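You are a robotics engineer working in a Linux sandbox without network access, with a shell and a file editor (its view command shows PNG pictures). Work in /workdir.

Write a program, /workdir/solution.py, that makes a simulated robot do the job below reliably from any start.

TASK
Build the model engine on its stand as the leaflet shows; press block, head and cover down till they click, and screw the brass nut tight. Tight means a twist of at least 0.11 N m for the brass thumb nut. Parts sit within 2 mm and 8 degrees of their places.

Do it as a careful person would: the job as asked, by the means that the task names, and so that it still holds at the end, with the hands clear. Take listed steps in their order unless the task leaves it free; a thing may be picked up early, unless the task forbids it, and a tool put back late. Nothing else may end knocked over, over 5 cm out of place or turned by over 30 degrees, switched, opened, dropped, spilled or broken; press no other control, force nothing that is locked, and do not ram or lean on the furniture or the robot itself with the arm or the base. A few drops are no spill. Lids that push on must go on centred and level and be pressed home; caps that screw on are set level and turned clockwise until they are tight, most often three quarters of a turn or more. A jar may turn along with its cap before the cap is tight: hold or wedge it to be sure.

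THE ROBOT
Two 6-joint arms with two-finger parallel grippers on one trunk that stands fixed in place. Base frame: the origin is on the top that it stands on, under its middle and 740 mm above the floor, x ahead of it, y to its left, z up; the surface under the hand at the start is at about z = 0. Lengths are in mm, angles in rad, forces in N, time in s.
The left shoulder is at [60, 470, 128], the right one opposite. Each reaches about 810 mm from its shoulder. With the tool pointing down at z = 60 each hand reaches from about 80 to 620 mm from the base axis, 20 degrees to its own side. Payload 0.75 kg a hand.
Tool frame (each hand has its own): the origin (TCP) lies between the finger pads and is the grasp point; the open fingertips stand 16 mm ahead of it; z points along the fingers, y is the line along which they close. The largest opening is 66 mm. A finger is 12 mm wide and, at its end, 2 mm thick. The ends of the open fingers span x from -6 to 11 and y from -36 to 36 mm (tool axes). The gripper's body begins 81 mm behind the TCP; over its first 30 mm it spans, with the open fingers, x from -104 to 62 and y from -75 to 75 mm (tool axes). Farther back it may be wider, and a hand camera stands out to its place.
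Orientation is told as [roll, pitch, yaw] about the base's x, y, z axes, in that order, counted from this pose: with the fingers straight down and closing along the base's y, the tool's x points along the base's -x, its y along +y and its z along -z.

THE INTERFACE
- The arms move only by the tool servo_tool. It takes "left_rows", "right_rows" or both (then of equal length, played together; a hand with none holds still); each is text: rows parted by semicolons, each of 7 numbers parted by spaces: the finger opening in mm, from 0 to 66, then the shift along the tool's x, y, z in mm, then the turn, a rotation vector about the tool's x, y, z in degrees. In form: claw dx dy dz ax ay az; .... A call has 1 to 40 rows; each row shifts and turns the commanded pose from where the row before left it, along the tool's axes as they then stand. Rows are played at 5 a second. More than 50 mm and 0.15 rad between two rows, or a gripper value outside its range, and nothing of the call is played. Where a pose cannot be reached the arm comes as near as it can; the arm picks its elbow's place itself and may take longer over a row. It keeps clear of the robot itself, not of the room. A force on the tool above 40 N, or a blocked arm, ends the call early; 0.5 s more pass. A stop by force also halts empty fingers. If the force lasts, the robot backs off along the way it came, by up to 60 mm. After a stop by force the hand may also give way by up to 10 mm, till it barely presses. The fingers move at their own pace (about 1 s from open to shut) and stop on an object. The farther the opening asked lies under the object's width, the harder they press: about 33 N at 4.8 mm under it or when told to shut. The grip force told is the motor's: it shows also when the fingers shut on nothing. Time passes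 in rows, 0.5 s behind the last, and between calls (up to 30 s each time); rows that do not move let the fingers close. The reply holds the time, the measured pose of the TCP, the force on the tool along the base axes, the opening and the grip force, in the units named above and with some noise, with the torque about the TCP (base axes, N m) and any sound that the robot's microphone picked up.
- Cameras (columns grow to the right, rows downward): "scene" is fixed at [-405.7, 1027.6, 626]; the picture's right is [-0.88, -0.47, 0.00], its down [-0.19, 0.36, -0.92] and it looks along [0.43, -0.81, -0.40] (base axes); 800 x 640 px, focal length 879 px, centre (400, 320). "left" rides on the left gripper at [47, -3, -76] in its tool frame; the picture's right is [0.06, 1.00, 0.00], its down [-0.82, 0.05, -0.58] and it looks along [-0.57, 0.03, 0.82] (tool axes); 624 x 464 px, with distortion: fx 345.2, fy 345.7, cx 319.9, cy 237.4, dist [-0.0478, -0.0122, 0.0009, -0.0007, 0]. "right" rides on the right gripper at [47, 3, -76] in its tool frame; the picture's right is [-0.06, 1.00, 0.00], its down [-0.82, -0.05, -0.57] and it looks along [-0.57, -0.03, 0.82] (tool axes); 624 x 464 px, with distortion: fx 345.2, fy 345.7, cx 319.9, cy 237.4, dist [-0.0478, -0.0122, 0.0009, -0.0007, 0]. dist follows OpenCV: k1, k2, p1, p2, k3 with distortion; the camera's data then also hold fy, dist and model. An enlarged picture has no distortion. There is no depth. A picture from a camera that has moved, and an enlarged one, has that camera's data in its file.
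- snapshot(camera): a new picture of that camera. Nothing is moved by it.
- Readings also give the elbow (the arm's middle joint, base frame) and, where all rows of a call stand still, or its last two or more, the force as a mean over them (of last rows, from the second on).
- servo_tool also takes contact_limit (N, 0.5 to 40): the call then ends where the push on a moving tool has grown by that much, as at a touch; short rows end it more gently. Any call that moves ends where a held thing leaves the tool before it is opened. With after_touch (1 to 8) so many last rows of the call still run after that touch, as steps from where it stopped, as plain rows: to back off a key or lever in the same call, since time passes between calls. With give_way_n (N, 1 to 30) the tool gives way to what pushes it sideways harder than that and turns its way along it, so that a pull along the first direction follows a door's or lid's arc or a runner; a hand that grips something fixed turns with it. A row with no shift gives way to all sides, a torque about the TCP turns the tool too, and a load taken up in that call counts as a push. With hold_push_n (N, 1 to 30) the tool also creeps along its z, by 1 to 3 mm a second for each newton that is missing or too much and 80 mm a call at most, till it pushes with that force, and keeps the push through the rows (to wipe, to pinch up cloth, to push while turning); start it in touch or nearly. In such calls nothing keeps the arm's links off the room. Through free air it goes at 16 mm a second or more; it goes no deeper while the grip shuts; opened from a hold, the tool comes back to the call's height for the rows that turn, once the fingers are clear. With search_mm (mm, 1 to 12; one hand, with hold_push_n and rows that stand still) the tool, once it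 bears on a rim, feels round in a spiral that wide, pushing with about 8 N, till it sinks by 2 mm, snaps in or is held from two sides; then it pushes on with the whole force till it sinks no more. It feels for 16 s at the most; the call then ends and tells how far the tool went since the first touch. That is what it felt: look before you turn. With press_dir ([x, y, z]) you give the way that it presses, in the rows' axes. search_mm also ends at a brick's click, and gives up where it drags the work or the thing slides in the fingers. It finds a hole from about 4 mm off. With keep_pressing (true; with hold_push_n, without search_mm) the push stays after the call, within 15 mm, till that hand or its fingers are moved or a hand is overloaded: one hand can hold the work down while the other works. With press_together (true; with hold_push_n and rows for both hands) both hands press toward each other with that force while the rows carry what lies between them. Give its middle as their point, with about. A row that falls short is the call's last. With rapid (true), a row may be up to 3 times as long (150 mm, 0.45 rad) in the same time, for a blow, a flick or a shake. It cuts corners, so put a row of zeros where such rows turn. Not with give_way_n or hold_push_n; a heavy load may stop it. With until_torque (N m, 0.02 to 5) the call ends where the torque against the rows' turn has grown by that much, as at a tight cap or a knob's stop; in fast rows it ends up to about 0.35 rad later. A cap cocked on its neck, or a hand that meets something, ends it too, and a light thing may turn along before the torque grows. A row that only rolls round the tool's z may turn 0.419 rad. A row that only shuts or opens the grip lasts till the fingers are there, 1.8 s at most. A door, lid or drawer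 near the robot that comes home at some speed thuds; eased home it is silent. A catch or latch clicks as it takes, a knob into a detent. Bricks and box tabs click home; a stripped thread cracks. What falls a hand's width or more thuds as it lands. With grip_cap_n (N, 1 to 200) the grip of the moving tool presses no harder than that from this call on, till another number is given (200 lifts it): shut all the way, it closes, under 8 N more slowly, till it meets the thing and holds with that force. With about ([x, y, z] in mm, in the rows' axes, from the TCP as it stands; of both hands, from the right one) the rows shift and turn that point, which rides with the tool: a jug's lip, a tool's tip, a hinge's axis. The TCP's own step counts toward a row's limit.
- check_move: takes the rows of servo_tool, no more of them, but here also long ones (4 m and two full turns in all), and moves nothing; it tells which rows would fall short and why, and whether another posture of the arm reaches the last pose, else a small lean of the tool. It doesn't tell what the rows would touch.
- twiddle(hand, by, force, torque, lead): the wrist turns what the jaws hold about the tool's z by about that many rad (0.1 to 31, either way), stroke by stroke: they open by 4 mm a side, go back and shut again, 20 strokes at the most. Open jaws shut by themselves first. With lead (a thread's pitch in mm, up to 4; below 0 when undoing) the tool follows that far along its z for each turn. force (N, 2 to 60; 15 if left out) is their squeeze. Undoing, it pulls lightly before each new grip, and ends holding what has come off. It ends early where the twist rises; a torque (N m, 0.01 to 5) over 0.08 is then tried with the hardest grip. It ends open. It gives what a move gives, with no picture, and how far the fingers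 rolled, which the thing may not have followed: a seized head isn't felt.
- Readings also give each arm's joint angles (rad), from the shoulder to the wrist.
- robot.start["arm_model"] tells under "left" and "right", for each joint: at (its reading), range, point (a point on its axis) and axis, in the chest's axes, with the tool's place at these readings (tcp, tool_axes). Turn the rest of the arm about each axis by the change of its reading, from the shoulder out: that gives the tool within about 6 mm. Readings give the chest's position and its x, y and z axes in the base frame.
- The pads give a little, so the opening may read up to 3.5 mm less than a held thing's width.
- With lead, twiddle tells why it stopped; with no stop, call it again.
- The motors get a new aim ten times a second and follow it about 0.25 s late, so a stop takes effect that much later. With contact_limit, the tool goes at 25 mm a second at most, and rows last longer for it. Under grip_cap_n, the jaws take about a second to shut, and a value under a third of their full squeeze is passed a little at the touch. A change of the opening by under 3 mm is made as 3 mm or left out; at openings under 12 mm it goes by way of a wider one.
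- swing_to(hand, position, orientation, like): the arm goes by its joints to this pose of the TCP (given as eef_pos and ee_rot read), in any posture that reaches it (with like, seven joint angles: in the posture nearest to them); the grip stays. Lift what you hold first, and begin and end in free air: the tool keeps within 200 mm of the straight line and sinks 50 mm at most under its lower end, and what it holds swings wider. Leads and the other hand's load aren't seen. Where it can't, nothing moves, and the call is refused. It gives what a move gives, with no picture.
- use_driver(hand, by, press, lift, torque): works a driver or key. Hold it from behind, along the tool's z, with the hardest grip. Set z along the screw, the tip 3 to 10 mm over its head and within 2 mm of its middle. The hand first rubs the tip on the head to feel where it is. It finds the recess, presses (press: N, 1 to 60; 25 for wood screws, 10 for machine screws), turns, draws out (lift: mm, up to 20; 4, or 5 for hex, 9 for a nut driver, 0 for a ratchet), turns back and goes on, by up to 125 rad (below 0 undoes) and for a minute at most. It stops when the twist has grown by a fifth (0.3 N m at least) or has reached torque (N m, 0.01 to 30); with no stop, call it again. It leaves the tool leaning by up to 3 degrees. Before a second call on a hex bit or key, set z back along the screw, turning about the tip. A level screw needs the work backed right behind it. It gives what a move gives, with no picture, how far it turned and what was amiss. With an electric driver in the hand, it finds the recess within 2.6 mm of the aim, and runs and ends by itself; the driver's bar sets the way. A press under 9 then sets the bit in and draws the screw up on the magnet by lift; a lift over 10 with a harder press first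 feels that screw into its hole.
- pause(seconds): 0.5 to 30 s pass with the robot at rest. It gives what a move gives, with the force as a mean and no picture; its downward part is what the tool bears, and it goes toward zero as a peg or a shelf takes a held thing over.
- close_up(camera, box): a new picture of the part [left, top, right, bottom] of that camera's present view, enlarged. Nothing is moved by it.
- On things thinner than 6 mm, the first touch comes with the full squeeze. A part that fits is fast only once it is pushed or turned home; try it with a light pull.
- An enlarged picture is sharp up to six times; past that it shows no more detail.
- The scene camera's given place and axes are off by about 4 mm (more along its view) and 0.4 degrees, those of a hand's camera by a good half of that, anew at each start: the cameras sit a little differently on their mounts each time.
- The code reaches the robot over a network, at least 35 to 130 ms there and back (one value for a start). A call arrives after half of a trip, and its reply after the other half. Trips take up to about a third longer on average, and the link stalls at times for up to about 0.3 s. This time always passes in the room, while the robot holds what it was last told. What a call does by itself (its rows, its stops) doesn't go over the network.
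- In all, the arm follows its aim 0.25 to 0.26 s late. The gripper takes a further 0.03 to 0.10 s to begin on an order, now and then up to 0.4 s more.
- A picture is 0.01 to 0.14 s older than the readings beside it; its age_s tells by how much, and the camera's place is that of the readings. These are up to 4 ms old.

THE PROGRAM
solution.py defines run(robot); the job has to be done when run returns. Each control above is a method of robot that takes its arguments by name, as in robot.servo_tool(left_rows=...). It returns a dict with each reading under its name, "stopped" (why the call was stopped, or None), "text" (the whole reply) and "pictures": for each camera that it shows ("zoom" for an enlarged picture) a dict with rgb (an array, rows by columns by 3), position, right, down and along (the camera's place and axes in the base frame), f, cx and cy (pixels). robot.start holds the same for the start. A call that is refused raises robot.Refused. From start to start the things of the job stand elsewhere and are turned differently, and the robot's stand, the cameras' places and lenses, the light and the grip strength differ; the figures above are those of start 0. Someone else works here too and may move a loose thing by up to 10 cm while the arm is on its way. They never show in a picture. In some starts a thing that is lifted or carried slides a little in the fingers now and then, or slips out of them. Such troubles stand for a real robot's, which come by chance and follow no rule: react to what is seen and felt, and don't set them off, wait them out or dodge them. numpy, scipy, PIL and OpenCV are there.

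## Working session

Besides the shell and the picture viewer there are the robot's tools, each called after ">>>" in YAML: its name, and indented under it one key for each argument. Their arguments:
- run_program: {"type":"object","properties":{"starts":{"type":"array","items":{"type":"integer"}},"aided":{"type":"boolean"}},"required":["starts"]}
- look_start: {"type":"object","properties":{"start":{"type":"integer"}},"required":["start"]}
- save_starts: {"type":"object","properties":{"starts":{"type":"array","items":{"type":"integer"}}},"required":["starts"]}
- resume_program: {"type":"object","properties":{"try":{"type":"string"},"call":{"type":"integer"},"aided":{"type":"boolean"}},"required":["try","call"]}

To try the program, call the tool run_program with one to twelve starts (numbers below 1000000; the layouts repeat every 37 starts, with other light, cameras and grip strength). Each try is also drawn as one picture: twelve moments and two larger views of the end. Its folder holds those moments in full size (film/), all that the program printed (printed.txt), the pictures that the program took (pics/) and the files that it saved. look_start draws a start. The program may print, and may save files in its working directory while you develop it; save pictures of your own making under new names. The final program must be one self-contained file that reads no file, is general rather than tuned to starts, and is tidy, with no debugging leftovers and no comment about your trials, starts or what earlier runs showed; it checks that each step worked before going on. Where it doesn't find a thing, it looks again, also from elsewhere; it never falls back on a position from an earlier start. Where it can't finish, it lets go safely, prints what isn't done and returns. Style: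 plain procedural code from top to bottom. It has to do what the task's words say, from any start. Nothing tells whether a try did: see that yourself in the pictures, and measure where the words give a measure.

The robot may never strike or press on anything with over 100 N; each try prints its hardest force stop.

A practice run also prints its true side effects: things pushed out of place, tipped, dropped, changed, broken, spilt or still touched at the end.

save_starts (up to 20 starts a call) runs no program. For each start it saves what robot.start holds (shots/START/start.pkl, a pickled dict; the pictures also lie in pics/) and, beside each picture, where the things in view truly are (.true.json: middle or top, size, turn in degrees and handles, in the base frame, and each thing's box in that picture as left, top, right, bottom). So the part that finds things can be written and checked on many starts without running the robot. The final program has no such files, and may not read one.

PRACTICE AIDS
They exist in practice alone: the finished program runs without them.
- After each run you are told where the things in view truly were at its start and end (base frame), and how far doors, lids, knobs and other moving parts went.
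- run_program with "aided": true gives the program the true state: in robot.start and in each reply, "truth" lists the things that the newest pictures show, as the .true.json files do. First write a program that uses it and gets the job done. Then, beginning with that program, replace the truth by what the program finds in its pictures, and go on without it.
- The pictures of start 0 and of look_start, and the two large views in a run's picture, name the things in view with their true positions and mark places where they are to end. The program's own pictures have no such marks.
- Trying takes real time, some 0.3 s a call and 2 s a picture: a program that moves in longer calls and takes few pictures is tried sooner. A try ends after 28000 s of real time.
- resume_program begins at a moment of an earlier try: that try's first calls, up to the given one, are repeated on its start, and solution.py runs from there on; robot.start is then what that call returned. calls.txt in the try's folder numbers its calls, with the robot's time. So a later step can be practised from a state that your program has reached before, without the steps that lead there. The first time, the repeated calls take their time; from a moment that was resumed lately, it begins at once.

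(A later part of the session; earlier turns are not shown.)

```bash
cd /workdir && cat src/00_base* src/40_arm*
```

```text
"""Builds the model engine on its stand, in the leaflet's order.

The hand cameras do all the measuring. The mat's grid and the stand tell where a hand truly is; simple models of the
parts, fitted to colours and edges, tell where the parts lie, how they sit in the fingers and whether they are home.
Lengths are in mm and angles in rad. A pose is a 4 x 4 matrix, a small motion six numbers (shift, then turn).
"""
import itertools
from types import SimpleNamespace as Record

import cv2
import numpy as np
from scipy.ndimage import gaussian_filter1d
from scipy.optimize import least_squares
from scipy.spatial.transform import Rotation

# ---------------------------------------------------------------------------------------------------------------------
# Poses
# ---------------------------------------------------------------------------------------------------------------------

X, Y, Z = np.eye(3)
DOWN = np.diag([-1.0, 1.0, -1.0])
DICE = np.random.default_rng(1)
norm = np.linalg.norm


def unit(v):
    return v / np.maximum(norm(v, axis=-1, keepdims=True), 1e-9)


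def rot(v):
    return Rotation.from_rotvec(np.nan_to_num(v).reshape(-1, 3)).as_matrix().reshape(np.shape(v) + (3,))


def rotvec(R):
    return Rotation.from_matrix(R.reshape(-1, 3, 3)).as_rotvec().reshape(R.shape[:-1])


def pose(R=np.eye(3), p=(0, 0, 0)):
    T = np.zeros(np.broadcast_shapes(np.shape(R)[:-2], np.shape(p)[:-1]) + (4, 4))
    T[..., :3, :3], T[..., :3, 3], T[..., 3, 3] = R, p, 1
    return T


def shift(x, y, z):
    return pose(p=(x, y, z))


def turn(v):
    return pose(rot(v))


def inv(T):
    return np.linalg.inv(T)


def apply(T, points):
    return np.asarray(points, float) @ np.swapaxes(T[..., :3, :3], -1, -2) + T[..., None, :3, 3]


def point(T, p):
    return T[..., :3, :3] @ np.asarray(p, float) + T[..., :3, 3]


def nudge(T, motion):
    """The pose shifted, and turned about its own origin, along the outer axes."""
    return pose(rot(motion[..., 3:]) @ T[..., :3, :3], T[..., :3, 3] + motion[..., :3])


def offset(A, B):
    """The motion that nudges A into B."""
    return np.concatenate([(B - A)[..., :3, 3], rotvec(B[..., :3, :3] @ np.swapaxes(A[..., :3, :3], -1, -2))], -1)


def angle(a, b):
    return np.arccos(np.clip(np.sum(a * b, -1), -1, 1))


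def swing(a, b):
    """The least turn that takes direction a to direction b."""
    return rot(unit(np.cross(a, b + [1e-7, 2e-7, 3e-7])) * angle(a, b)[..., None])


def spread(shifts, turns, R=np.eye(3)):
    """The covariance of a motion, from its standard deviations along the axes R."""
    A = np.kron(np.eye(2), R) * np.r_[shifts * np.ones(3), turns * np.ones(3)]
    return A @ A.T


def climb(score, T, doubt, rounds, count):
    """Seeks the best pose by drawing ever closer round the best guesses. score rates many poses at once."""
    for _ in range(rounds):
        motions = DICE.normal(size=(count, 6)) @ np.linalg.cholesky(doubt).T
        best = motions[np.argsort(-score(nudge(T, motions)))[:count // 6]]
        T, doubt = nudge(T, best.mean(0)), 0.3 * doubt + 0.7 * best.T @ best / len(best)
    return T


# ---------------------------------------------------------------------------------------------------------------------
# The arms: where the motors say the tool is, where it truly is, and what it may touch
# ---------------------------------------------------------------------------------------------------------------------

JOINTS = [0, 1, 3, 4, 5, 6]
FRICTION = np.array([1.5, 12, 2.5, 1.2, 1.2, 2.5]) / 1000  # How far each joint trails its aim.
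STIFFNESS = np.array([45, 265, 227, 15, 37, 10]) * 1000  # N mm for each rad.
ROUGH_BASE = pose(rot(Z * np.pi / 2), (0, -290, TABLE))

# What parts the true pose from the told one: the shoulder's pose, the tool's offset, the joints' zeros and their sag,
# and a small drift that holds only near the present posture.
SHOULDER, TOOL, ZEROS, SAG, DRIFT = slice(0, 6), slice(6, 12), slice(12, 16), slice(16, 20), slice(20, 26)
ERROR_DOUBT = np.diag(np.repeat([50, 70, 4, 0.01, 0.07, 4, 0.05, 0.025, 0.01, 0.6, 0.0025],
                                [1, 1, 1, 2, 1, 3, 3, 4, 4, 3, 3]) ** 2)


def read_pose(reply, hand):
    return pose(Rotation.from_euler("xyz", reply[hand + "_ee_rot"]).as_matrix() @ DOWN, reply[hand + "_eef_pos"])


def make_arm(robot, hand, things):
    model = robot.start["arm_model"][hand]
    _, shoulder, _, elbow, _, wrist, _ = np.array(model["point"], float)
    upper = elbow - shoulder
    low, high = np.array(model["range"])[JOINTS].T
    arm = Record(robot=robot, hand=hand, things=things, held=None, claw=66.0, berth=0.0, gain=np.ones(3),
                 shoulder=shoulder + robot.start["chest position"], upper=norm(upper), fore=norm(wrist - elbow),
                 tool=norm(model["tcp"] - wrist), crook=np.arctan2(upper @ np.cross(model["axis"][1], Z), upper[2]) - model["at"][1],
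                 low=np.maximum(low + 0.08, [-2.3, -0.4, 0.45, -2.3, 0.25, -9]),
                 high=np.minimum(high - 0.08, [2.3, 9, 2.8, 2.3, 9, 9]),
                 bias=np.array([0, -0.008, 0, 0, 0, 0]),
                 error=np.zeros(len(ERROR_DOUBT)), doubt=ERROR_DOUBT.copy())
    take_readings(arm, robot.start)
    arm.aim = arm.last_seen = arm.q
    return arm


def take_readings(arm, reply):
    arm.reply, arm.width = reply, reply[arm.hand + "_width"]
    arm.q = backward(arm, shift(*-arm.shoulder) @ read_pose(reply, arm.hand))


def elbow_pose(arm, q):
    upper = rot(Z * q[..., :1]) @ rot(Y * (q[..., 1:2] + arm.crook))
    return pose(upper @ rot(Y * (q[..., 2:3] - arm.crook)), upper[..., 2] * arm.upper)


def forward(arm, q):
    """The told pose of the tool at these joint angles, counted from the shoulder."""
    wrist = rot(Z * q[..., 3:4]) @ rot(Y * q[..., 4:5]) @ rot(Z * q[..., 5:6])
    return elbow_pose(arm, q) @ pose(wrist, Z * arm.fore + wrist[..., 2] * arm.tool)


def backward(arm, T):
    wrist = T[..., :3, 3] - T[..., :3, 2] * arm.tool
    x, y, z = np.moveaxis(wrist, -1, 0)
    bend = np.arccos(np.clip((x * x + y * y + z * z - arm.upper ** 2 - arm.fore ** 2) / (2 * arm.upper * arm.fore), -1, 1))
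    lean = np.arctan2(np.hypot(x, y), z) - np.arctan2(arm.fore * np.sin(bend), arm.upper + arm.fore * np.cos(bend))
    q = np.stack([np.arctan2(y, x), lean - arm.crook, bend + arm.crook], -1)
    W = inv(elbow_pose(arm, q)) @ T
    return np.concatenate([q, np.stack([np.arctan2(W[..., 1, 2], W[..., 0, 2]), angle(W[..., :3, 2], Z),
                                        np.arctan2(W[..., 2, 1], -W[..., 2, 0])], -1)], -1)


def bending(arm, q, error):
    """How far the joints stand from their readings; the sag grows with the tool's lever about each."""
    levers = forward(arm, q[..., None, :] + 1e-3 * np.eye(6)[1:5])[..., 2, 3] - forward(arm, q)[..., 2, 3, None]
    return (error[..., ZEROS] + error[..., SAG] * levers / 0.3) @ np.eye(6)[1:5]


def mounts(arm, error):
    return nudge(ROUGH_BASE @ shift(*arm.shoulder), error[..., SHOULDER]), nudge(np.eye(4), error[..., TOOL])


def tool_pose(arm, q=None, error=None):
    """Where the tool truly is."""
    q, error = arm.q if q is None else q, arm.error if error is None else error
    shoulder, tool = mounts(arm, error)
    return nudge(shoulder @ forward(arm, q + bending(arm, q, error)) @ tool, error[..., DRIFT])


def posture(arm, T):
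    """The joint readings at which the tool truly has this pose."""
    shoulder, tool = mounts(arm, arm.error)
    q = backward(arm, inv(shoulder) @ nudge(T, -arm.error[DRIFT]) @ inv(tool))
    return q - bending(arm, q - bending(arm, q, arm.error), arm.error)


def leeway(arm, q):
    """How far the joints are from their limits and the hand from the arm's foot; negative where it is out of reach."""
    aloof = norm(apply(forward(arm, q), [(0, 0, -60), (-52, 0, -107)]) + 97 * Z, axis=-1) - (188, 165)
    return np.minimum(np.minimum(q - arm.low, arm.high - q).min(-1), (aloof.min(-1) - arm.berth) / 100)


def hand_balls(width):
    """The gripper as rows of centre and radius."""
    balls = [(0, y, -88, 26) for y in range(-57, 58, 19)] + [(0, 0, z, 42) for z in (-125, -160, -200)]
    balls += [(53, 0, -85, 17), (30, 0, -92, 24), (-48, 0, -108, 30), (-90, -14, -118, 26), (-90, 14, -118, 26)]
    for back in 1.2, 3.5, 6, 9, 13, 18, 24, 31, 40, 50, 62, 76:
        low, _, _, high = finger_corners(width, back)
        radius = (high[1] - low[1]) / 2
        balls += [(x, s * (low[1] + radius), low[2], 1.1 * radius)
                  for s in SIDES for x in np.linspace(low[0] + 0.8 * radius, high[0] - 0.8 * radius, 3)]
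    return np.array(balls, float)


def gaps(centres, radii, things, far=30.0):
    """For each thing and each set of balls, the least gap between them."""
    result = np.full((len(things), len(centres)), far)
    for row, thing in zip(result, things):
        form, local = SHAPES[thing.kind], apply(inv(thing.T), centres)
        sets, balls = np.nonzero((abs(local - form.middle) - form.half).max(-1) < radii + far)
        if len(sets):
            np.minimum.at(row, sets, distance(form.solids, local[sets, balls]) - radii[balls])
    return result


def others(things, *but):
    return [thing for thing in things if not any(thing is one for one in but)]


def body(arm):
    """The arm as things that may hide or hinder."""
    tool = tool_pose(arm)
    fingers = [tool @ shift(2.5, 0, 0) @ turn(Z * half) @ shift(-2.5, arm.width / 2, 0) for half in (0, np.pi)]
    return [*[Record(kind="finger", T=T) for T in fingers], Record(kind="palm", T=tool),
            Record(kind="forearm", T=mounts(arm, arm.error)[0] @ elbow_pose(arm, arm.q))]


def hand_gaps(arm, postures, width, things, far=30.0):
    balls = hand_balls(width)
    forearm = apply(mounts(arm, arm.error)[0] @ elbow_pose(arm, postures), Z * [[120], [180], [240]])
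    centres = np.concatenate([apply(tool_pose(arm, postures), balls[:, :3]), forearm], 1)
    return gaps(centres, np.r_[balls[:, 3], 45, 45, 45], things, far)


def clearance(arm, postures):
    """The room round the hand, as it is open and with what it holds, at each posture."""
    things = others(arm.things, arm.held) + body(arm.other)
    room = hand_gaps(arm, postures, max(arm.width, arm.claw), things).min(0)
    if arm.held:
        skin = apply(tool_pose(arm, postures) @ arm.hold, SHAPES[arm.held.kind].skin[:400, :3])
        room = np.minimum(room, gaps(skin, np.full(skin.shape[1], 2.0), things).min(0))
    return room


# ---------------------------------------------------------------------------------------------------------------------
# Moving
# ---------------------------------------------------------------------------------------------------------------------

class Setback(Exception):
    """A step did not go as meant."""


def strides(poses):
    """The rows needed between each pose and the next."""
    motions = offset(poses[:-1], poses[1:])
    return np.maximum(norm(motions[..., :3], axis=-1) / 42, norm(motions[..., 3:], axis=-1) / 0.13)


def paced(arm, corners, pace, ease=1):
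    """Postures along straight lines between the corners, pace rows apart, slower at the ends if eased."""
    dense = np.vstack([np.linspace(a, b, 13) for a, b in zip(corners, corners[1:])])
    along = np.r_[0, np.cumsum(strides(forward(arm, dense)) + 1e-9)]
    count = int(along[-1] / pace) + ease
    speeds = np.minimum(np.minimum(np.arange(1, count + 1), np.arange(count, 0, -1)), ease)
    stops = np.r_[0, np.cumsum(speeds)] * along[-1] / speeds.sum()
    return np.stack([np.interp(stops, along, joint) for joint in dense.T], 1)


def fall_short(arm):
    """The arm has shied from the robot's own body: gives that a wider berth, and commands the pose that it is in."""
    place, turns, joints = (arm.reply[arm.hand + name] for name in ("_eef_pos", "_ee_rot", "_joint angles"))
    arm.aim, arm.berth = arm.q, arm.berth + 6 * (leeway(arm, arm.q) < 0.25)
    take_readings(arm, arm.robot.swing_to(hand=arm.hand, position=place, orientation=turns, like=joints))
    raise Setback(f"the {arm.hand} arm does not reach there")


def play(arm, aims, **options):
    """Sends the commanded pose through these postures. Tells whether it got through without a stop."""
    poses = forward(arm, np.array(aims))
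    steps = offset(np.eye(4), inv(poses[:-1]) @ poses[1:]) * np.repeat([1, 180 / np.pi], 3)
    rows = [" ".join(f"{number:.4f}" for number in (arm.claw, *step)) for step in steps]
    for first in range(0, len(rows), 40):
        take_readings(arm, arm.robot.servo_tool(**{arm.hand + "_rows": "; ".join(rows[first:first + 40])}, **options))
        arm.aim = arm.q if arm.reply["stopped"] else aims[:first + 41][-1]
        if "out of reach" in arm.reply["text"]:
            fall_short(arm)
        if arm.reply["stopped"]:
            break
    thing = arm.held
    if thing:
        thing.T = tool_pose(arm) @ arm.hold
        if arm.width < arm.span - 5 or "left the tool" in (arm.reply["stopped"] or ""):
            arm.held, thing.astray = None, True
            raise Setback(f"the {thing.kind} has slipped from the fingers")
    return not arm.reply["stopped"]


def follow(arm, corners, pace=1.0, free=True, **options):
    """Takes the joints through the corners. Each aim leads by the friction, and by a bias that is learnt in free air."""
    aims, at = [arm.aim], arm.q
    for q in corners:
        moves = abs(q - at) > 0.0005
        aims += [np.where(moves, end + arm.bias + FRICTION * np.sign(q - at), aims[-1]) for end in (at, q)]
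        at = np.where(moves, q, at)
    asked = at != arm.q
    through = play(arm, paced(arm, aims, pace, 3 if pace > 0.25 else 2), **options)
    if free and not through:
        raise Setback(f"the {arm.hand} arm was stopped: {arm.reply['stopped']}")
    if free:
        arm.bias += (0.5 if pace < 0.3 else 0.3) * asked * np.clip(at - arm.q, -0.03, 0.03)
    return through


def slide(arm, goal, pace=0.4, **options):
    """Moves the tool in a straight line, as far as the arm reaches."""
    here = tool_pose(arm)
    count = 1 + int(5 * strides(np.array([here, goal]))[0])
    corners = posture(arm, nudge(here, np.linspace(0, offset(here, goal), count + 1)[1:]))
    able = np.minimum.accumulate(leeway(arm, corners)) >= min(-0.07, leeway(arm, arm.q))
    return follow(arm, [arm.q, *corners[able]], pace, **options)


def travel(arm, goal, beside=False):
    """Goes to a posture by the quickest clear way. The other arm makes room, unless this one is to work beside it."""
    if not beside and (tool_pose(arm, goal)[0, 3] - tool_pose(arm.other)[0, 3]) * np.sign(arm.shoulder[1]) > -380:
        park(arm.other)
    shares = np.sort(DICE.uniform(-0.4, 1.4, (200, 2, 1)).clip(0, 1), 1)
    lifts = DICE.uniform(0, 1, (200, 2, 3)) @ [[0, -0.7, 0, 0, 0.3, 0], [0, 0, -0.6, 0, 0.3, 0], [0, -0.3, 0.3, 0, 0, 0]]
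    lifts[::3] = DICE.normal((0, -0.5, 0.5, 0, 0, 0), (0.3, 0.2, 0.3, 0.4, 0.4, 0.6), (67, 1, 6))
    vias = arm.q + (goal - arm.q) * shares + lifts * np.linspace(0, 1.1, 200)[:, None, None]
    ways = np.array([[arm.q, *pair, goal] for pair in vias.clip(arm.low, arm.high)])
    ends = np.minimum(clearance(arm, np.array([arm.q, goal])) - 2, 20)
    best = (-7, None)
    for way in ways[np.argsort(strides(forward(arm, ways.swapaxes(0, 1))).sum(0))]:
        path = paced(arm, way, 0.4)
        gone = 2.5 * np.arange(len(path))
        spare = (clearance(arm, path) - np.minimum(np.minimum(ends[0] + gone, ends[1] + gone[::-1]), 24)).min()
        spare = min(spare, 100 * (leeway(arm, path).min() - min(leeway(arm, arm.q), 0)) + 1)
        best = max(best, (spare, way), key=lambda pair: pair[0])
        if spare >= 0:
            break
    if best[1] is None:
        raise Setback(f"there is no clear way for the {arm.hand} arm")
    follow(arm, best[1][1:], 0.8 if arm.held else 1.0)


def park(arm):
    """Takes the arm out of the other's way."""
    goal = np.array([-0.35 * np.sign(arm.shoulder[1]), -0.3, 1.75, 0, 1.55, arm.q[5]])
    if abs(goal - arm.q).max() > 0.1:
        travel(arm, goal, beside=True)


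def trim(arm, goal, spots):
    """How far the spots (tool frame) are from where the goal puts them, and the posture that brings them there.

    The shoulder sticks worst, so it stays still if a slight lean of the tool will do instead.
    """
    spots = np.vstack([spots, np.mean(spots, 0) + 25 * np.eye(3), np.mean(spots, 0) - 25 * np.eye(3)])
    weights = np.array([1, 1, 0.35]) / np.sqrt(len(spots))
    misses = (apply(tool_pose(arm, arm.q + 1e-4 * np.eye(7, 6, -1)), spots) - apply(goal, spots)) * weights
    miss, J = misses[0].ravel(), (misses[1:] - misses[0]).reshape(6, -1).T / 1e-4
    change = -np.linalg.pinv(J * [1, 0, 1, 1, 1, 1]) @ miss
    if norm(miss + J @ change) > 0.22:
        change = -np.linalg.pinv(J) @ miss
    return norm(miss), arm.q + change


def settle(arm, goal, spots, within=0.45):
    for count in range(10):
        miss, q = trim(arm, goal, spots)
        dbg('  miss %.2f' % miss)
        if miss < within * 1.08 ** count:
            break
        if miss > 15 or leeway(arm, q) < -0.07:
            raise Setback(f"the {arm.hand} arm does not reach that far")
        follow(arm, [q], 0.2)
        if arm.reply[arm.hand + "_ft_force"][2] > 14:
            raise Setback(f"something is under the {arm.hand} hand")


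def push(arm, rest, force, spot):
    """Aims beyond the resting aim, so that the spot (tool frame) presses with this force and no other."""
    J = np.diff(point(tool_pose(arm, arm.q + 1e-4 * np.tri(7, 6, -1)), spot), axis=0) / 1e-4
    return play(arm, paced(arm, [arm.aim, rest + J @ force / STIFFNESS], 0.1))


def set_claw(arm, width, **options):
    arm.claw = float(np.clip(width, 0, 66))
    for _ in range(4):
        before = arm.width
        play(arm, [arm.aim] * 3, **options)
        if min(abs(arm.width - before), abs(arm.width - arm.claw)) < 0.5:
            break
```

```bash
cd /workdir && cat src/80_hand* src/90_job*
```

```text
# ---------------------------------------------------------------------------------------------------------------------
# Handling a part
# ---------------------------------------------------------------------------------------------------------------------

def reach_for(arm, thing, take, opening):
    """Brings the open fingers to the part, with a last look on the way."""
    grip = inv(thing.T) @ take
    travel(arm, posture(arm, take @ shift(0, 0, -40)))
    views = [look_at(arm, thing).close]
    found = refit(thing, [thing.T], grip[:3, 3], spread((1.2, 1.2, 0.5), (0.008, 0.008, 0.02)), views, arm.things)
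    if found.share + likeness(thing.kind, found.T[None], views)[0][0] / 2 < 0.48:
        raise Setback(f"the {thing.kind} has moved")
    thing.T, take = found.T, found.T @ grip
    set_claw(arm, opening)
    for back, pace, within in (16, 0.25, 1.3), (0, 0.15, 0.8):
        slide(arm, take @ shift(0, 0, -back), pace)
        settle(arm, take @ shift(0, 0, -back), [PAD], within)
    dbg('take', offset(tool_pose(arm), take) * MR)


def grasp(arm, thing, hold, width):
    """Shuts the fingers on the part and lifts it. The air cleaner's paper bears only a light grip."""
    set_claw(arm, 0, grip_cap_n=6 if thing.kind == "cleaner" else 200)
    dbg('width', arm.width, arm.reply[arm.hand + '_grip_force'])
    if abs(arm.width + 1 - width) > 4:
        raise Setback(f"the fingers missed the {thing.kind}")
    arm.held, arm.hold, arm.span = thing, hold, arm.width
    slide(arm, shift(0, 0, 45) @ tool_pose(arm), 0.2)


def pick(thing, way):
    meant = inv(way.take) @ thing.T
    reach_for(way.arm, thing, way.take, way.opening)
    miss = offset(meant, inv(tool_pose(way.arm)) @ thing.T)
    grasp(way.arm, thing, nudge(meant, miss * [1, 0, 1, 0, 1, 0]), way.width)


def hook_block(arms, block):
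    """Takes up the block where it lies on its side, too wide for the fingers, and tells which arm has it.

    One finger reaches into a bore and tips the block up, till the other can shut on the wall beside that bore.
    """
    up, things, ways = np.sign(block.T[2, 1]), others(arms[0].things, block), []
    edge = block.T @ shift(0, -27 * up, 0)
    for arm, x, heading, slant in itertools.product(arms, BORES[1:3], (0, np.pi), np.linspace(0.55, 1.05, 6)):
        R = rot(-up * slant * X) @ leaning(heading, 0)
        rim = np.array([x, 7.5 * up, 66])
        take = block.T @ pose(R, rim - R @ (2.5, -33 * up * np.sign(R[1, 1]), 3))
        tipped = edge @ turn(-up * np.r_[np.linspace(0, slant - 0.5, 4), slant][:, None] * X) @ inv(edge) @ block.T
        arc = pose(p=point(tipped[:-1], rim) - point(block.T, rim)) @ take
        cost = strain(arm, arc, 66, things).max() + 3 * slant - part_gaps("block", shift(0, 0, 5) @ tipped, things).min() / 4
        grip = pose(leaning(heading, 0), (x, 18 * up, 57) - leaning(heading, 0) @ PAD)
        ways.append(Record(cost=cost, arm=arm, arc=arc, hold=inv(grip), slant=slant))
    way = min(ways, key=lambda one: one.cost)
    dbg('HOOK', way.cost, way.arm.hand, way.slant)
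    if way.cost > 60:
        raise Setback("there is no room to tip the block up")
    reach_for(way.arm, block, way.arc[0], 66)
    start = tool_pose(way.arm)
    follow(way.arm, posture(way.arm, start @ inv(way.arc[0]) @ way.arc[1:]), 0.08, free=False)
    grasp(way.arm, block, way.hold, 18)
    return way.arm


def watch(arm, thing):
    """Brings the camera to where it sees, from the side, the part that the other hand holds."""
    targets, screens = np.tile(centre(thing), (1500, 1)), body(arm.other)
    q = outlooks(arm, targets, DICE.uniform(260, 460, (1500, 1)), 110, (-1.0, -0.3))
    q = q[hand_gaps(arm, q, 66, screens, 90.0).min(0) > 80][:80]
    if len(q):
        worth, ways = prospects(arm, q, thing, others(arm.things, thing) + screens)
        sidelong = np.minimum(abs(ways @ tool_pose(arm.other)[:3, 1]), 0.7)
        travel(arm, q[np.argmax(worth + 3 * sidelong - ways[:, 2])], beside=True)


def check_hold(arm):
    """Measures how the part sits in the fingers, with both cameras: it may have slid."""
    thing, pad = arm.held, tool_pose(arm) @ shift(*PAD)
    looks = [look_at(arm, thing), look_at(arm.other, thing)]
    views = [look.close for look in looks[:1 + looks[1].located]]
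    pivot = point(inv(arm.hold), PAD)
    guesses = pad @ turn(Y * np.array([[0], [-0.22], [0.22], [-0.44], [0.44]])) @ inv(pad) @ thing.T
    found = refit(thing, guesses, pivot, spread((2.5, 0.6, 2.5), (0.02, 0.08, 0.02), pad[:3, :3]), views, arm.things)
    if found.share < 0.3:
        raise Setback(f"it is not clear how the {thing.kind} sits in the fingers")
    thing.T, arm.hold = found.T, inv(tool_pose(arm)) @ found.T


def placings(arm, goal):
    """The tool poses that put the held part at the goal, and the strain of each."""
    tools = spins(arm.held.kind, goal) @ inv(arm.hold)
    return tools, strain(arm, tools, arm.width + 5, others(arm.things, arm.held))


def aligned(arm, goal, tool):
    """The tool's pose, near the given one, at which the held part is at the goal."""
    if arm.held.kind in BOXES:
        return goal @ inv(arm.hold)
    R = (tool @ arm.hold)[:3, :3]
    return pose(swing(R[:, 2], goal[:3, 2]) @ R, goal[:3, 3]) @ inv(arm.hold)


def lower(arm, goal, entry):
    """Lines the held part up, so high over the goal, and lets it down. Tells whether it got there."""
    tool, feet = aligned(arm, goal, tool_pose(arm)), apply(arm.hold, FITS[arm.held.kind].feet)
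    settle(arm, shift(0, 0, entry + 2) @ tool, feet)
    for height in np.linspace(entry - 3, -2, 2 + entry // 10):
        through = follow(arm, [trim(arm, shift(0, 0, height) @ tool, feet)[1]], 0.06, free=False)
        left = offset(tool, tool_pose(arm))[2]
        dbg('down', height, offset(tool, tool_pose(arm)) * MR, arm.reply[arm.hand + '_ft_force'][2], arm.reply['stopped'] or '', arm.reply.get('heard', ''))
        if not through or left > height + 5.8:
            return False
    if left < 1.2:
        return True
    check_hold(arm)
    feet = FITS[arm.held.kind].feet
    dbg('high', (apply(arm.held.T, feet) - apply(goal, feet)).ravel())
    return (apply(arm.held.T, feet) - apply(goal, feet))[:, 2].max() < 5.5


def let_go(arm):
    arm.held = None
    set_claw(arm, arm.width + 5.5)
    slide(arm, tool_pose(arm) @ shift(0, 0, -40), 0.2)
    set_claw(arm, 66)


def put(arm, goal, entry):
    """Takes the held part to the goal, which it starts to enter from so high, and lets go."""
    tools, costs = placings(arm, goal)
    dbg('put', costs.min())
    if costs.min() > 60:
        raise Setback(f"the {arm.held.kind} cannot be put there as it is held")
    tool = tools[np.argmin(costs + rows_to(arm, posture(arm, tools)) / 30)]
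    travel(arm, posture(arm, shift(0, 0, entry + 30) @ tool))
    watch(arm.other, arm.held)
    check_hold(arm)
    for stray in 0, 0, 0.8, 1.2, 1.5:
        tool = aligned(arm, goal, tool)
        if strain(arm, tool, arm.width + 3, others(arm.things, arm.held)) > 100:
            break
        slide(arm, shift(0, 0, entry + 7) @ tool, 0.2)
        check_hold(arm)
        if lower(arm, shift(*stray * unit(DICE.normal(size=2)), 0) @ goal, entry):
            return let_go(arm)
    slide(arm, shift(0, 0, entry + 20) @ tool_pose(arm), 0.2)
    raise Setback(f"the {arm.held.kind} does not go in")


def set_aside(arm):
    """Puts the held part down on a free patch of the mat: the way it rests best, or else as the grip allows."""
    kind = arm.held.kind
    for rests in FITS[kind].rests, [turn(Y * np.pi / 4 * (kind not in BOXES))], [pose(arm.held.T[:3, :3])]:
        places = clear_places(arm.held, arm.things, rests, 24)
        costs = [placings(arm, place)[1].min() for place in places]
        if min(costs, default=np.inf) < 30:
            return put(arm, places[np.argmin(costs)], 4)
    raise Setback(f"there is no room to put the {arm.held.kind} down")


def press(arms, thing, forces):
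    """Presses on the part's top with the fingertips, harder and harder. Tells whether it clicked."""
    top, width = TOPS[thing.kind]
    headings = np.arange(0, 2 * np.pi, np.pi if thing.kind in BOXES else np.pi / 6)
    R = on_engine(arms[0].things, FLAT)[:3, :3] @ leaning(*np.meshgrid(headings, (-0.2, 0, 0.2))).reshape(-1, 3, 3)
    tools = pose(R, thing.T[:3, 3] + Z * top - R @ TIP)
    costs = np.array([strain(arm, shift(0, 0, 4) @ tools, width, arm.things) for arm in arms])
    side, k = np.unravel_index(costs.argmin(), costs.shape)
    arm, tool = arms[side], tools[k]
    if costs.min() > 200:
        raise Setback(f"the fingers cannot press on the {thing.kind}")
    travel(arm, posture(arm, shift(0, 0, 40) @ tool))
    locate(arm, picture(arm))
    set_claw(arm, width)
    slide(arm, shift(0, 0, 7) @ tool, 0.2)
    settle(arm, shift(0, 0, 5) @ tool, [TIP], 0.9)
    slide(arm, shift(0, 0, -1) @ tool, 0.06, free=False)
    rest = arm.aim
    for force in forces:
        through = push(arm, rest, -Z * force, TIP)
        clicked = "snap" in arm.reply.get("heard", "")
        dbg('press', force, offset(tool, tool_pose(arm)) * MR, arm.reply.get('heard', ''), arm.reply['stopped'] or '', arm.reply[arm.hand + '_ft_force'])
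        if clicked or not through:
            break
    push(arm, rest, 0 * Z, TIP)
    let_go(arm)
    return clicked


TOPS = dict(crank=(13.6, 11), block=(66, 38), piston=(23, 0), head=(24, 40), cam=(3.5, 0), cover=(28.6, 28), boot=(13, 0),
            cleaner=(7, 24), nut=(6.5, 14))


def twist(arm):
    """The torque with which the hand turns what it holds clockwise, the wrist's friction included."""
    return -np.dot(arm.reply[arm.hand + "_torque"], read_pose(arm.reply, arm.hand)[:3, 2])


def straddle(arms, spot):
    """Brings the open fingers of one hand round the nut, with the wrist's axis upright through the spot."""
    R = leaning(*np.meshgrid(np.arange(24) * np.pi / 12, (0, -0.06, 0.06, -0.12, 0.12))).reshape(-1, 3, 3)
    tools, costs = pose(R, spot - R @ Z * PAD[2]), []
    for arm in arms:
        q = posture(arm, shift(0, 0, 18) @ tools)
        cost = 30 * angle(R[:, :, 2], -Z) + abs(q[:, 5]) / 2 - mat_in_view(arm, q) - leeway(arm, q)
        costs.append(np.where(leeway(arm, q) > -0.02, cost, np.inf))
    if np.min(costs) == np.inf:
        raise Setback("the nut is out of reach")
    side, k = np.unravel_index(np.argmin(costs), np.shape(costs))
    arm, tool = arms[side], tools[k]
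    dbg('SCREW', arm.hand, np.min(costs), tool[:3, 2], posture(arm, tool))
    travel(arm, posture(arm, shift(0, 0, 18) @ tool) + (0, -0.1, 0.08, 0, 0.02, 0))
    locate(arm, picture(arm))
    set_claw(arm, 36)
    for height, within in (18, 1.5), (0, 0.45):
        slide(arm, shift(0, 0, height) @ tool, 0.15)
        settle(arm, shift(0, 0, height) @ tool, [Z * PAD[2]], within)
    return arm, tool


def roll(arm, to, pace, **options):
    """Turns the wrist's last joint alone."""
    return play(arm, paced(arm, [arm.aim, np.r_[arm.aim[:5], to]], pace), **options)


def screw(arms, nut):
    """Runs the nut down with a light grip, stroke by stroke, and twists it tight. Tells whether it is."""
    arm, tool = straddle(arms, point(on_engine(arms[0].things, nut.seat), 3 * Z))
    def state(tag):
        dbg(tag, 'w', arm.width, 'tw %.3f' % twist(arm), offset(tool, tool_pose(arm))[:3], 'q %.3f lag %.3f' % (arm.q[5], arm.aim[5] - arm.q[5]), arm.reply.get('heard') or '', (arm.reply['stopped'] or '')[:80], [(*map(int, t['centre']), int(t['yaw'])) for t in LOG.robot.truth if 'nut' in t['name'] or 'stand' in t['name']])
    for _ in range(20):
        set_claw(arm, 36)
        roll(arm, -2, 3)
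        set_claw(arm, 0, grip_cap_n=6)
        through = roll(arm, 1, 1, until_torque=0.05)
        state('stroke')
        if not through:
            break
    set_claw(arm, 0, grip_cap_n=200)
    state('shut')
    for _ in range(40):
        roll(arm, arm.aim[5] + 0.015, 1)
        state('tighten')
        if arm.aim[5] - arm.q[5] > 0.07: break
    push(arm, arm.aim, -12 * Z, PAD); state('pushed')
    for _ in range(14):
        roll(arm, arm.aim[5] + 0.015, 1)
        state('tighten')
        if arm.aim[5] - arm.q[5] > 0.1: break
    roll(arm, arm.q[5], 1)
    let_go(arm); state('off')
    park(arm); state('parked')
    return True


# ---------------------------------------------------------------------------------------------------------------------
# The job
# ---------------------------------------------------------------------------------------------------------------------

def inspect(arm, thing):
    """Looks how the part sits, and tells how far over its seat it is: None if it is not in line with it at all."""
    views = look_round(arm, thing)
    goal, middle = on_engine(arm.things, thing.seat), SHAPES[thing.kind].middle
    feet = apply(goal, FITS[thing.kind].feet)
    tilt = np.cross(feet[-1] - feet[0], Z) / (norm(feet[-1] - feet[0]) ** 2 + 1)
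    heights = {pair for h in range(0, FITS[thing.kind].entry + 1, 5) for pair in [(h, h), (0, h), (h, 0)][:2 * len(feet) - 1]}
    guesses = [nudge(goal, np.r_[Z * (a + b) / 2, tilt * (b - a)]) for a, b in heights]
    found = refit(thing, guesses, middle, spread((0.8, 0.8, 2), 1 / SHAPES[thing.kind].radius), views, arm.things)
    thing.T = found.T
    miss = centre(thing) - point(goal, middle)
    dbg('inspect', miss, 'tilt %.3f' % angle(found.T[:3, 2], goal[:3, 2]))
    if found.share > 0.35 and norm(miss[:2]) < 1.8 and angle(found.T[:3, 2], goal[:3, 2]) < 0.14:
        return miss[2]
    return None


def drive_home(arms, thing):
    """Checks a part that has been put on the engine, and presses or screws it home as need be."""
    looker = min(arms, key=lambda arm: norm(tool_pose(arm)[:3, 3] - centre(thing)))
    height = inspect(looker, thing)
    if height is None:
        home = False
    elif thing.kind in BOXES:
        home = height < 5.5 and (press(arms, thing, (10, 17, 23, 28, 33, 38)) or height < 0.6)
    elif thing.kind == "nut":
        home = height < 8 and screw(arms, thing)
    else:
        if height > 1.4:
            press(arms, thing, (5,))
            height = inspect(looker, thing)
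        home = height is not None and height <= 1.4
    if not home:
        thing.seat = None
        raise Setback(f"the {thing.kind} is not home")
    thing.T, thing.landmark = on_engine(looker.things, thing.seat), True


def bring(arms, kind, seat):
    """Puts the handiest part of this kind on the seat, or does what brings that one move nearer."""
    things = arms[0].things
    goal = on_engine(things, seat)
    if not loose(things, kind):
        search(arms)
    choice = [one for one in loose(things, kind) if centre(one)[2] > 65] or loose(things, kind)
    if not choice:
        raise Setback(f"no loose {kind} is to be seen")
    thing = choice[0] if len(choice) == 1 else min(choice, key=lambda one: plan(arms, one, goal).cost)
    examine(arms, thing)
    if any(one.astray for one in things):
        return
    if kind == "block" and abs(thing.T[2, 1]) > 0.8:
        return set_aside(hook_block(arms, thing))
    way = plan(arms, thing, goal)
    if way.cost > 12:
        way = plan(arms, thing, goal, clear_places(thing, things, FITS[kind].rests, 12))
    dbg('PLAN', kind, '%.1f' % way.cost, way.arm.hand, way.width, way.take[:3, 2], way.rest is None or way.rest[:3, 2:].T.ravel())
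    if way.cost > 80:
        raise Setback(f"the fingers cannot get at the {kind}")
    pick(thing, way)
    if way.rest is not None:
        return put(way.arm, way.rest, 4)
    put(way.arm, shift(0, 0, FITS[kind].drop) @ goal, FITS[kind].entry - FITS[kind].drop)
    thing.seat = seat


def clear_hands(arms):
    for arm in arms:
        if arm.held:
            set_aside(arm)
        elif arm.claw < 66:
            let_go(arm)


def fit_part(arms, kind, seat):
    """Works at one step of the leaflet till it is done, and tells whether it is."""
    things = arms[0].things
    for _ in range(14):
        try:
            clear_hands(arms)
            for stray in [thing for thing in things if thing.astray]:
                things[:] = others(things, stray)
                search(arms, centre(stray))
            placed = [thing for thing in loose(things, kind) if thing.seat is not None]
            if placed:
                drive_home(arms, placed[0])
                return True
            bring(arms, kind, seat)
        except (Setback, arms[0].robot.Refused) as setback:
            dbg('SETBACK', setback)
    return False


def run(robot):
    arms = get_bearings(robot)
    for done, (kind, seat) in enumerate(STEPS):
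        if not fit_part(arms, kind, seat):
            print("Not done:", ", ".join(kind for kind, _ in STEPS[done:]))
            break
```

```bash
cd /workdir && cat src/70_plan.py src/75_look.py
```

```text
# ---------------------------------------------------------------------------------------------------------------------
# Choosing a grip that suits both where a part lies and where it is to go
# ---------------------------------------------------------------------------------------------------------------------

PAD, TIP = np.array([2.5, 0, 10]), np.array([2.5, 0, 15.3])
FLAT, ALONG = np.eye(4), turn(Y * np.pi / 2)


def grips(spot, width, leans, cost=0.0, headings=(0,)):
    """Tool poses with the pads at a spot of the part, leaning from its axis by any angle between the two (degrees).

    What is thin may also be taken with the very tips.
    """
    angles = np.radians(np.linspace(*leans, 1 + round((leans[1] - leans[0]) / 11)))
    turns = [leaning(heading, lean) for heading in headings for lean in np.unique([angles, -angles])]
    return [Record(tool=pose(R, spot - R @ (PAD + Z * back)), width=width, cost=cost + back / 2)
            for R in turns for back in ((0, 2.5) if width < 20 else (0,))]


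def box_grips(places, height):
    return [grip for x in places for grip in grips((x, 0, height), 54, (0, 44), abs(x) / 20, (0, np.pi))]


def shaft_grips(width, balance, places):
    return [grip for z in places for grip in grips((0, 0, z), width, (57, 123), abs(z - balance) / 10)]


GRIPS = dict(
    crank=shaft_grips(27, -12, (-34.5, -21.5, -6.5, 6.5, 21.5)),
    block=box_grips((-35, 0, 35), 52),
    piston=grips((0, 0, 17), 23, (0, 77)) + grips((0, 0, 11), 23, (90, 170)) + grips((0, 0, -17), 10, (90, 180), 2),
    head=box_grips((-33, 33), 14),
    cam=grips((0, 0, 0), 7, (90, 90), -2) + grips((0, 0, 28), 7, (90, 90), -2) + shaft_grips(10, 14, (-14, 14, 42)),
    cover=box_grips((-35, 0, 35), 17),
    boot=grips((0, 0, 6), 14, (0, 77)) + grips((0, 0, 3), 14, (90, 170)) + grips((0, 0, -9.5), 8, (90, 180), 3),
    cleaner=grips((0, 0, 1.5), 50, (0, 110)),
    nut=grips((0, 0, 2.5), 26, (0, 99)) + grips((0, 0, -0.5), 26, (110, 176)))

# entry: how high over its seat a part first meets the engine. drop: how high over it the part is let go.
# feet: its points that have to find their places. rests: how it may be set down on the mat.
PINS = [(-61, -19, 0), (61, -19, 0)]
FITS = dict(
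    crank=Record(entry=14, drop=0, feet=[(0, 0, -61), (0, 0, 61)], rests=[ALONG]),
    block=Record(entry=10, drop=0, feet=PINS, rests=[FLAT]),
    piston=Record(entry=23, drop=17, feet=[(0, 0, 1)], rests=[ALONG]),
    head=Record(entry=10, drop=0, feet=PINS, rests=[FLAT]),
    cam=Record(entry=12, drop=0, feet=[(0, 0, -55), (0, 0, 55)], rests=[ALONG]),
    cover=Record(entry=16, drop=0, feet=PINS, rests=[FLAT]),
    boot=Record(entry=11, drop=0, feet=[(0, 0, -12)], rests=[ALONG]),
    cleaner=Record(entry=28, drop=1, feet=[(0, 0, -7)], rests=[FLAT]),
    nut=Record(entry=14, drop=5, feet=[(0, 0, -6)], rests=[FLAT, ALONG]))


def spins(kind, T):
    """The poses that come to the same thing for this part. For a round one, the first has its y axis level."""
    if kind in BOXES:
        return T[None]
    level = pose(rot(Z * np.arctan2(T[1, 2], T[0, 2])) @ rot(Y * angle(T[:3, 2], Z)), T[:3, 3])
    return level @ turn(np.arange(32)[:, None] * np.pi / 16 * Z)


def strain(arm, tools, width, things):
    """How hard it is to work at each tool pose and to get away from it: for the joints, and for want of room."""
    poses = tools.reshape(-1, 4, 4)
    costs = np.full(len(poses), np.inf)
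    index = np.flatnonzero(poses[:, 2, 2] < -0.25)
    if len(index):
        T = poses[index]
        q = posture(arm, np.stack([T, T @ shift(0, 0, -15), T @ shift(0, 0, -40), shift(0, 0, 50) @ T]))
        slack = np.where(np.ptp(q, axis=0).max(-1) < 0.7, leeway(arm, q).min(0), -1)
        able = slack > 0
        if able.any():
            room = np.array([hand_gaps(arm, stage[able], min(width, 66), things) for stage in q]).min((0, 1))
            costs[index[able]] = (0.1 / (slack[able] + 0.03) + 2 * (1 + T[able, 2, 2])
                                  + 2 * np.exp(-room / 6) + 8 * np.exp(np.minimum(-room, 50)))
    return costs.reshape(tools.shape[:-2])


def efforts(arms, kind, T, spare, things):
    """For each arm and grip: the least strain of holding the part at this pose, and the tool's pose for it."""
    widths = np.array([grip.width for grip in GRIPS[kind]])
    tools = spins(kind, T) @ np.array([[grip.tool] for grip in GRIPS[kind]])
    costs = np.zeros((len(arms), *tools.shape[:2]))
    for (table, arm), width in itertools.product(zip(costs, arms), set(widths)):
        table[widths == width] = strain(arm, tools[widths == width], width + 2 * spare, things)
    return costs.min(2), tools[np.arange(len(tools)), costs.argmin(2)]


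def clear_places(thing, things, rests, count):
    """Poses, turned every which way, in which the part could be set down on a free patch of the mat nearby."""
    form, places = SHAPES[thing.kind], []
    standing = [one for one in others(things, thing) if one.kind != "room"]
    for k in range(count):
        T = turn(Z * 2.4 * k) @ rests[k % len(rests)]
        skin = apply(T, form.skin[:, :3])
        spots = DICE.uniform(-MAT + 15 - skin.min(0)[:2], MAT - 15 - skin.max(0)[:2], (400, 2))
        poses = pose(p=np.c_[spots, np.full(400, -skin[:, 2].min())]) @ T
        room = part_gaps(thing.kind, poses, standing, 120).min(0)
        best = np.argmax(room - norm(spots - DICE.normal(thing.T[:2, 3], 15 * k), axis=1) / 25)
        if room[best] > 3:
            places.append(poses[best])
    return places


def plan(arms, thing, goal, rests=()):
    """The best way to take the part to the goal, or else to one of the rests, from where it can be taken on."""
    kind, things, spares = thing.kind, others(arms[0].things, thing), (6, 3.5)
    takes, tools = zip(*[efforts(arms, kind, thing.T, spare, things) for spare in spares])
    takes = np.array(takes) + [grip.cost for grip in GRIPS[kind]] + 8 / np.reshape(spares, (2, 1, 1))
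    puts = [np.inf + takes[0] if goal is None else efforts(arms, kind, shift(0, 0, FITS[kind].drop) @ goal, 2, things)[0]]
    for rest in rests:
        between = efforts(arms, kind, rest, 6, things)[0]
        puts.append(between + 4 + min((between + puts[0]).min(), 25))
    costs = np.array(puts)[:, None] + takes
    option, spare, side, k = np.unravel_index(costs.argmin(), costs.shape)
    width = GRIPS[kind][k].width
    return Record(cost=costs.min(), arm=arms[side], take=tools[spare][side, k], width=width,
                  opening=width + 2 * spares[spare], rest=[None, *rests][option])


# ---------------------------------------------------------------------------------------------------------------------
# Keeping track of where everything is. A landmark is a thing whose pose is settled; a seat, a pose on the sump.
# ---------------------------------------------------------------------------------------------------------------------

STEPS = [("crank", ALONG), ("block", FLAT), *[("piston", shift(x, 0, 42)) for x in BORES], ("head", shift(0, 0, 66)),
         *[("cam", shift(0, y, 99) @ ALONG) for y in (14, -14)], ("cover", shift(0, 0, 90)),
         *[("boot", shift(x, 0, 120.4)) for x in BORES], ("cleaner", shift(0, 58, 103)), ("nut", shift(0, 58, 116.5))]
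WORKSPACE = np.array([(-490, -330), (490, 270)])


def make_thing(kind, T, landmark=False, seat=None):
    return Record(kind=kind, T=T, landmark=landmark, seat=seat, astray=False)


def centre(thing):
    return point(thing.T, SHAPES[thing.kind].middle)


def loose(things, kind=None):
    return [thing for thing in things if thing.kind in HEARTS and not thing.landmark and kind in (None, thing.kind)]


def engine(things):
    """The stand and the parts that are home on it."""
    return [thing for thing in things if thing.landmark and thing.seat is not None]


def on_engine(things, seat):
    return engine(things)[0].T @ seat


def track_engine(things, views):
    """Finds anew where the engine stands, for it may slide on the mat."""
    parts = engine(things)

    def observe(T):
        shown = [moved(part, T @ part.seat) for part in parts]
        return [(view, marks_in(view, shown, others(things, *parts))) for view in views]

    for reach in 2, 12:
        found = fit(observe, parts[0].T, spread((reach, reach, 0.01), (1e-5, 1e-5, reach / 150)))
        dbg('engine %.2f %d' % (found.share, found.support), offset(SUMP, found.T)[[0, 1, 5]] * [1, 1, 1000])
        if found.share > 0.45 and found.support > 50:
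            for part in parts:
                part.T = found.T @ part.seat
            return


def note_strays(things, views):
    """Marks the loose parts that the views do not show where they were."""
    for thing in loose(things):
        if thing.seat is None and likeness(thing.kind, thing.T[None], views)[0][0] < -0.15:
            clear = [without(view, others(things, thing)) for view in views]
            thing.astray = likeness(thing.kind, thing.T[None], clear)[0][0] < -0.15
            dbg('stray?', thing.kind, thing.T[:3, 3], thing.astray)


def take_stock(things, views, low, high):
    """Strikes out the strays, and finds the missing parts between the two corners."""
    note_strays(things, views)
    things[:] = [thing for thing in things if not thing.astray]
    views = [without(view, things) for view in views]
    atop = apply(on_engine(things, FLAT), DICE.uniform((-75, -35, 0), (75, 85, 135), (8000, 3)))
    places = np.vstack([DICE.uniform((*low, -6), (*high, 55), (150000, 3)), atop])
    room = gaps(places[:, None], np.zeros(1), things, 60.0).min(0)
    places = places[(room > 2) & (room < 56)]
    for kind in HEARTS if views else ():
        wanted, untried = sum(step[0] == kind for step in STEPS), places
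        for _ in range(wanted + 2):
            if sum(thing.kind == kind for thing in things) < wanted:
                found = find(kind, views, things, sightings(kind, views, things, untried))
                dbg('stock', kind, found.T[:3, 3], np.array([found.worth, found.match, found.share]))
                if found.worth > 0.1 and found.share > 0.3:
                    things.append(make_thing(kind, found.T))
                    views = [without(view, things[-1:]) for view in views]
                elif kind == "piston":
                    untried = untried[norm(untried - found.T[:3, 3], axis=1) > 20]


def floor_spots(things, low, high):
    spots = DICE.uniform((*low, 5), (*high, 5), (400, 3))
    return spots[~hidden(spots, np.array([0, -60, 500]), [one for one in things if one.kind not in HEARTS])]


def search(arms, near=None):
    """Looks for the parts anew: round one place, or all over the table."""
    things = arms[0].things
    if near is None:
        spots = np.vstack([floor_spots(things, *WORKSPACE), floor_spots(things, -MAT - 40, MAT + 40)])
        take_stock(things, survey(arms, spots, 14, 320), *WORKSPACE)
    else:
        corners = np.clip(near[:2] + [[-150], [150]], *WORKSPACE)
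        lookers = arms if abs(near[0]) < 110 else [arms[int(near[0] > 0)]]
        take_stock(things, survey(lookers, floor_spots(things, *corners), 6, 300), *corners)


def get_bearings(robot):
    """Sets up both arms, and finds the mat, the leaflet, the stand and the parts."""
    trunk, leaflet = make_thing("robot", ROUGH_BASE), make_thing("leaflet", shift(0, 175, TABLE))
    things = [make_thing("room", FLAT), trunk, leaflet, make_thing("mat", FLAT, True),
              make_thing("plinth", SUMP, True, FLAT), make_thing("sump", SUMP, True, FLAT)]
    arms = [make_arm(robot, hand, things) for hand in ("left", "right")]
    for arm, other in zip(arms, arms[::-1]):
        arm.other = other
        mount_camera(arm)
    inner = floor_spots(things, -MAT - 40, MAT + 40)
    views = survey(arms, inner, 4, 400)
    trunk.T = shift(*np.mean([arm.error[:3] for arm in arms], 0)) @ ROUGH_BASE
    views += survey(arms[::-1], np.vstack([inner, floor_spots(things, *WORKSPACE)]), 10, 340)
    find_leaflet(leaflet, views)
    track_engine(things, views)
    take_stock(things, views, *WORKSPACE)
    return arms


def mat_in_view(arm, q):
    """How well the camera would see the mat from each posture, 1 at best."""
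    eyes = tool_pose(arm, q) @ arm.eye.T
    rays = sight(moved(arm.eye, np.eye(4)), np.mgrid[30:624:80, 20:150:60].T) @ np.swapaxes(eyes[:, :3, :3], 1, 2)
    ground = eyes[:, None, :2, 3] + rays[..., :2] * eyes[:, None, 2:3, 3] / np.maximum(-rays[..., 2:], 0.01)
    return np.minimum(2 * (abs(ground) < MAT).all(-1).mean(1), 1)


def prospects(arm, q, thing, screens):
    """How good a look at the part each posture gives, and the way from the part to the camera."""
    skin = apply(thing.T, SHAPES[thing.kind].skin[:30, :3])
    eyes = (tool_pose(arm, q) @ arm.eye.T)[:, :3, 3]
    shown = np.array([1 - hidden(skin, eye, screens).mean() for eye in eyes])
    return 2 * shown / (shown.max() + 0.01) + mat_in_view(arm, q) - rows_to(arm, q) / 60, unit(eyes - centre(thing))


def look_at(arm, thing):
    """A wide and an enlarged view of the part from where the hand is, once the hand's true pose is known."""
    wide = picture(arm)
    located = locate(arm, wide)
    close = picture(arm, centre(thing), 1.15 * SHAPES[thing.kind].radius + 10)
    return Record(located=located, wide=wide, close=without(close, others(arm.things, thing)))


def look_round(arm, thing):
    """Enlarged views of the part from two sides. The wide ones serve to check on all the rest."""
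    looks = []
    for _ in range(2):
        q = outlooks(arm, np.tile(centre(thing), (600, 1)), 190 + SHAPES[thing.kind].radius, 90)[:60]
        if not len(q):
            raise Setback(f"the {arm.hand} camera cannot get at the {thing.kind}")
        worth, ways = prospects(arm, q, thing, others(arm.things, thing))
        worth += sum(np.minimum(angle(ways, unit(look.wide.T[:3, 3] - centre(thing))), 0.9) for look in looks)
        if thing.kind == "cover" and not looks:
            worth += 3 * np.minimum(abs(ways @ thing.T[:3, 0]), 0.65)  # Only its ends tell which way round it is.
        travel(arm, q[np.argmax(worth + np.minimum(angle(ways, Z), 0.7))])
        looks.append(look_at(arm, thing))
    wide = [look.wide for look in looks if look.located]
    note_strays(others(arm.things, thing), wide)
    if thing.seat is not None:
        track_engine(arm.things, wide)
    return [look.close for look in looks]


def examine(arms, thing):
    """Finds a loose part anew, from close by."""
    thing.astray, things = True, others(arms[0].things, thing)
    views = look_round(arms[int(centre(thing)[0] > 0)], thing)
    places = DICE.normal(point(thing.T, Z * HEARTS[thing.kind][1]), 12, (4000, 3))
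    found = find(thing.kind, views, things, [thing.T, *sightings(thing.kind, views, things, places)])
    dbg('examine', thing.kind, np.array([found.match, found.share, found.support, found.T[2, 2]]), found.T[:3, 3], offset(thing.T, found.T)[:3])
    show('ex', views, moved(thing, found.T))
    if found.match < 0.15 or found.share < 0.33 or found.share + found.match / 2 < 0.55:
        raise Setback(f"the {thing.kind} is not where it was")
    thing.T, thing.astray = found.T, False


def refit(thing, guesses, pivot, doubt, views, things):
    """Fits the part to the edges in the views from each guess at its pose, turning it about the pivot (its own frame)."""
    heart, screens = shift(*pivot), others(things, thing)

    def observe(T):
        return [(view, marks_in(view, [moved(thing, T @ inv(heart))], screens)) for view in views]

    for _ in range(2 if thing.kind == "cam" else 1):  # A camshaft may have rolled, and its lobes with it.
        found = max((fit(observe, T @ heart, doubt, starts=48) for T in guesses), key=lambda one: one.support * one.share)
        found.T = found.T @ inv(heart)
        guesses = lookalikes(thing.kind, found.T)
    dbg('refit', thing.kind, len(views), '%.2f %d' % (found.share, found.support), offset(thing.T @ heart, found.T @ heart) * MR)
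    show('fit', views, moved(thing, found.T))
    return found
```

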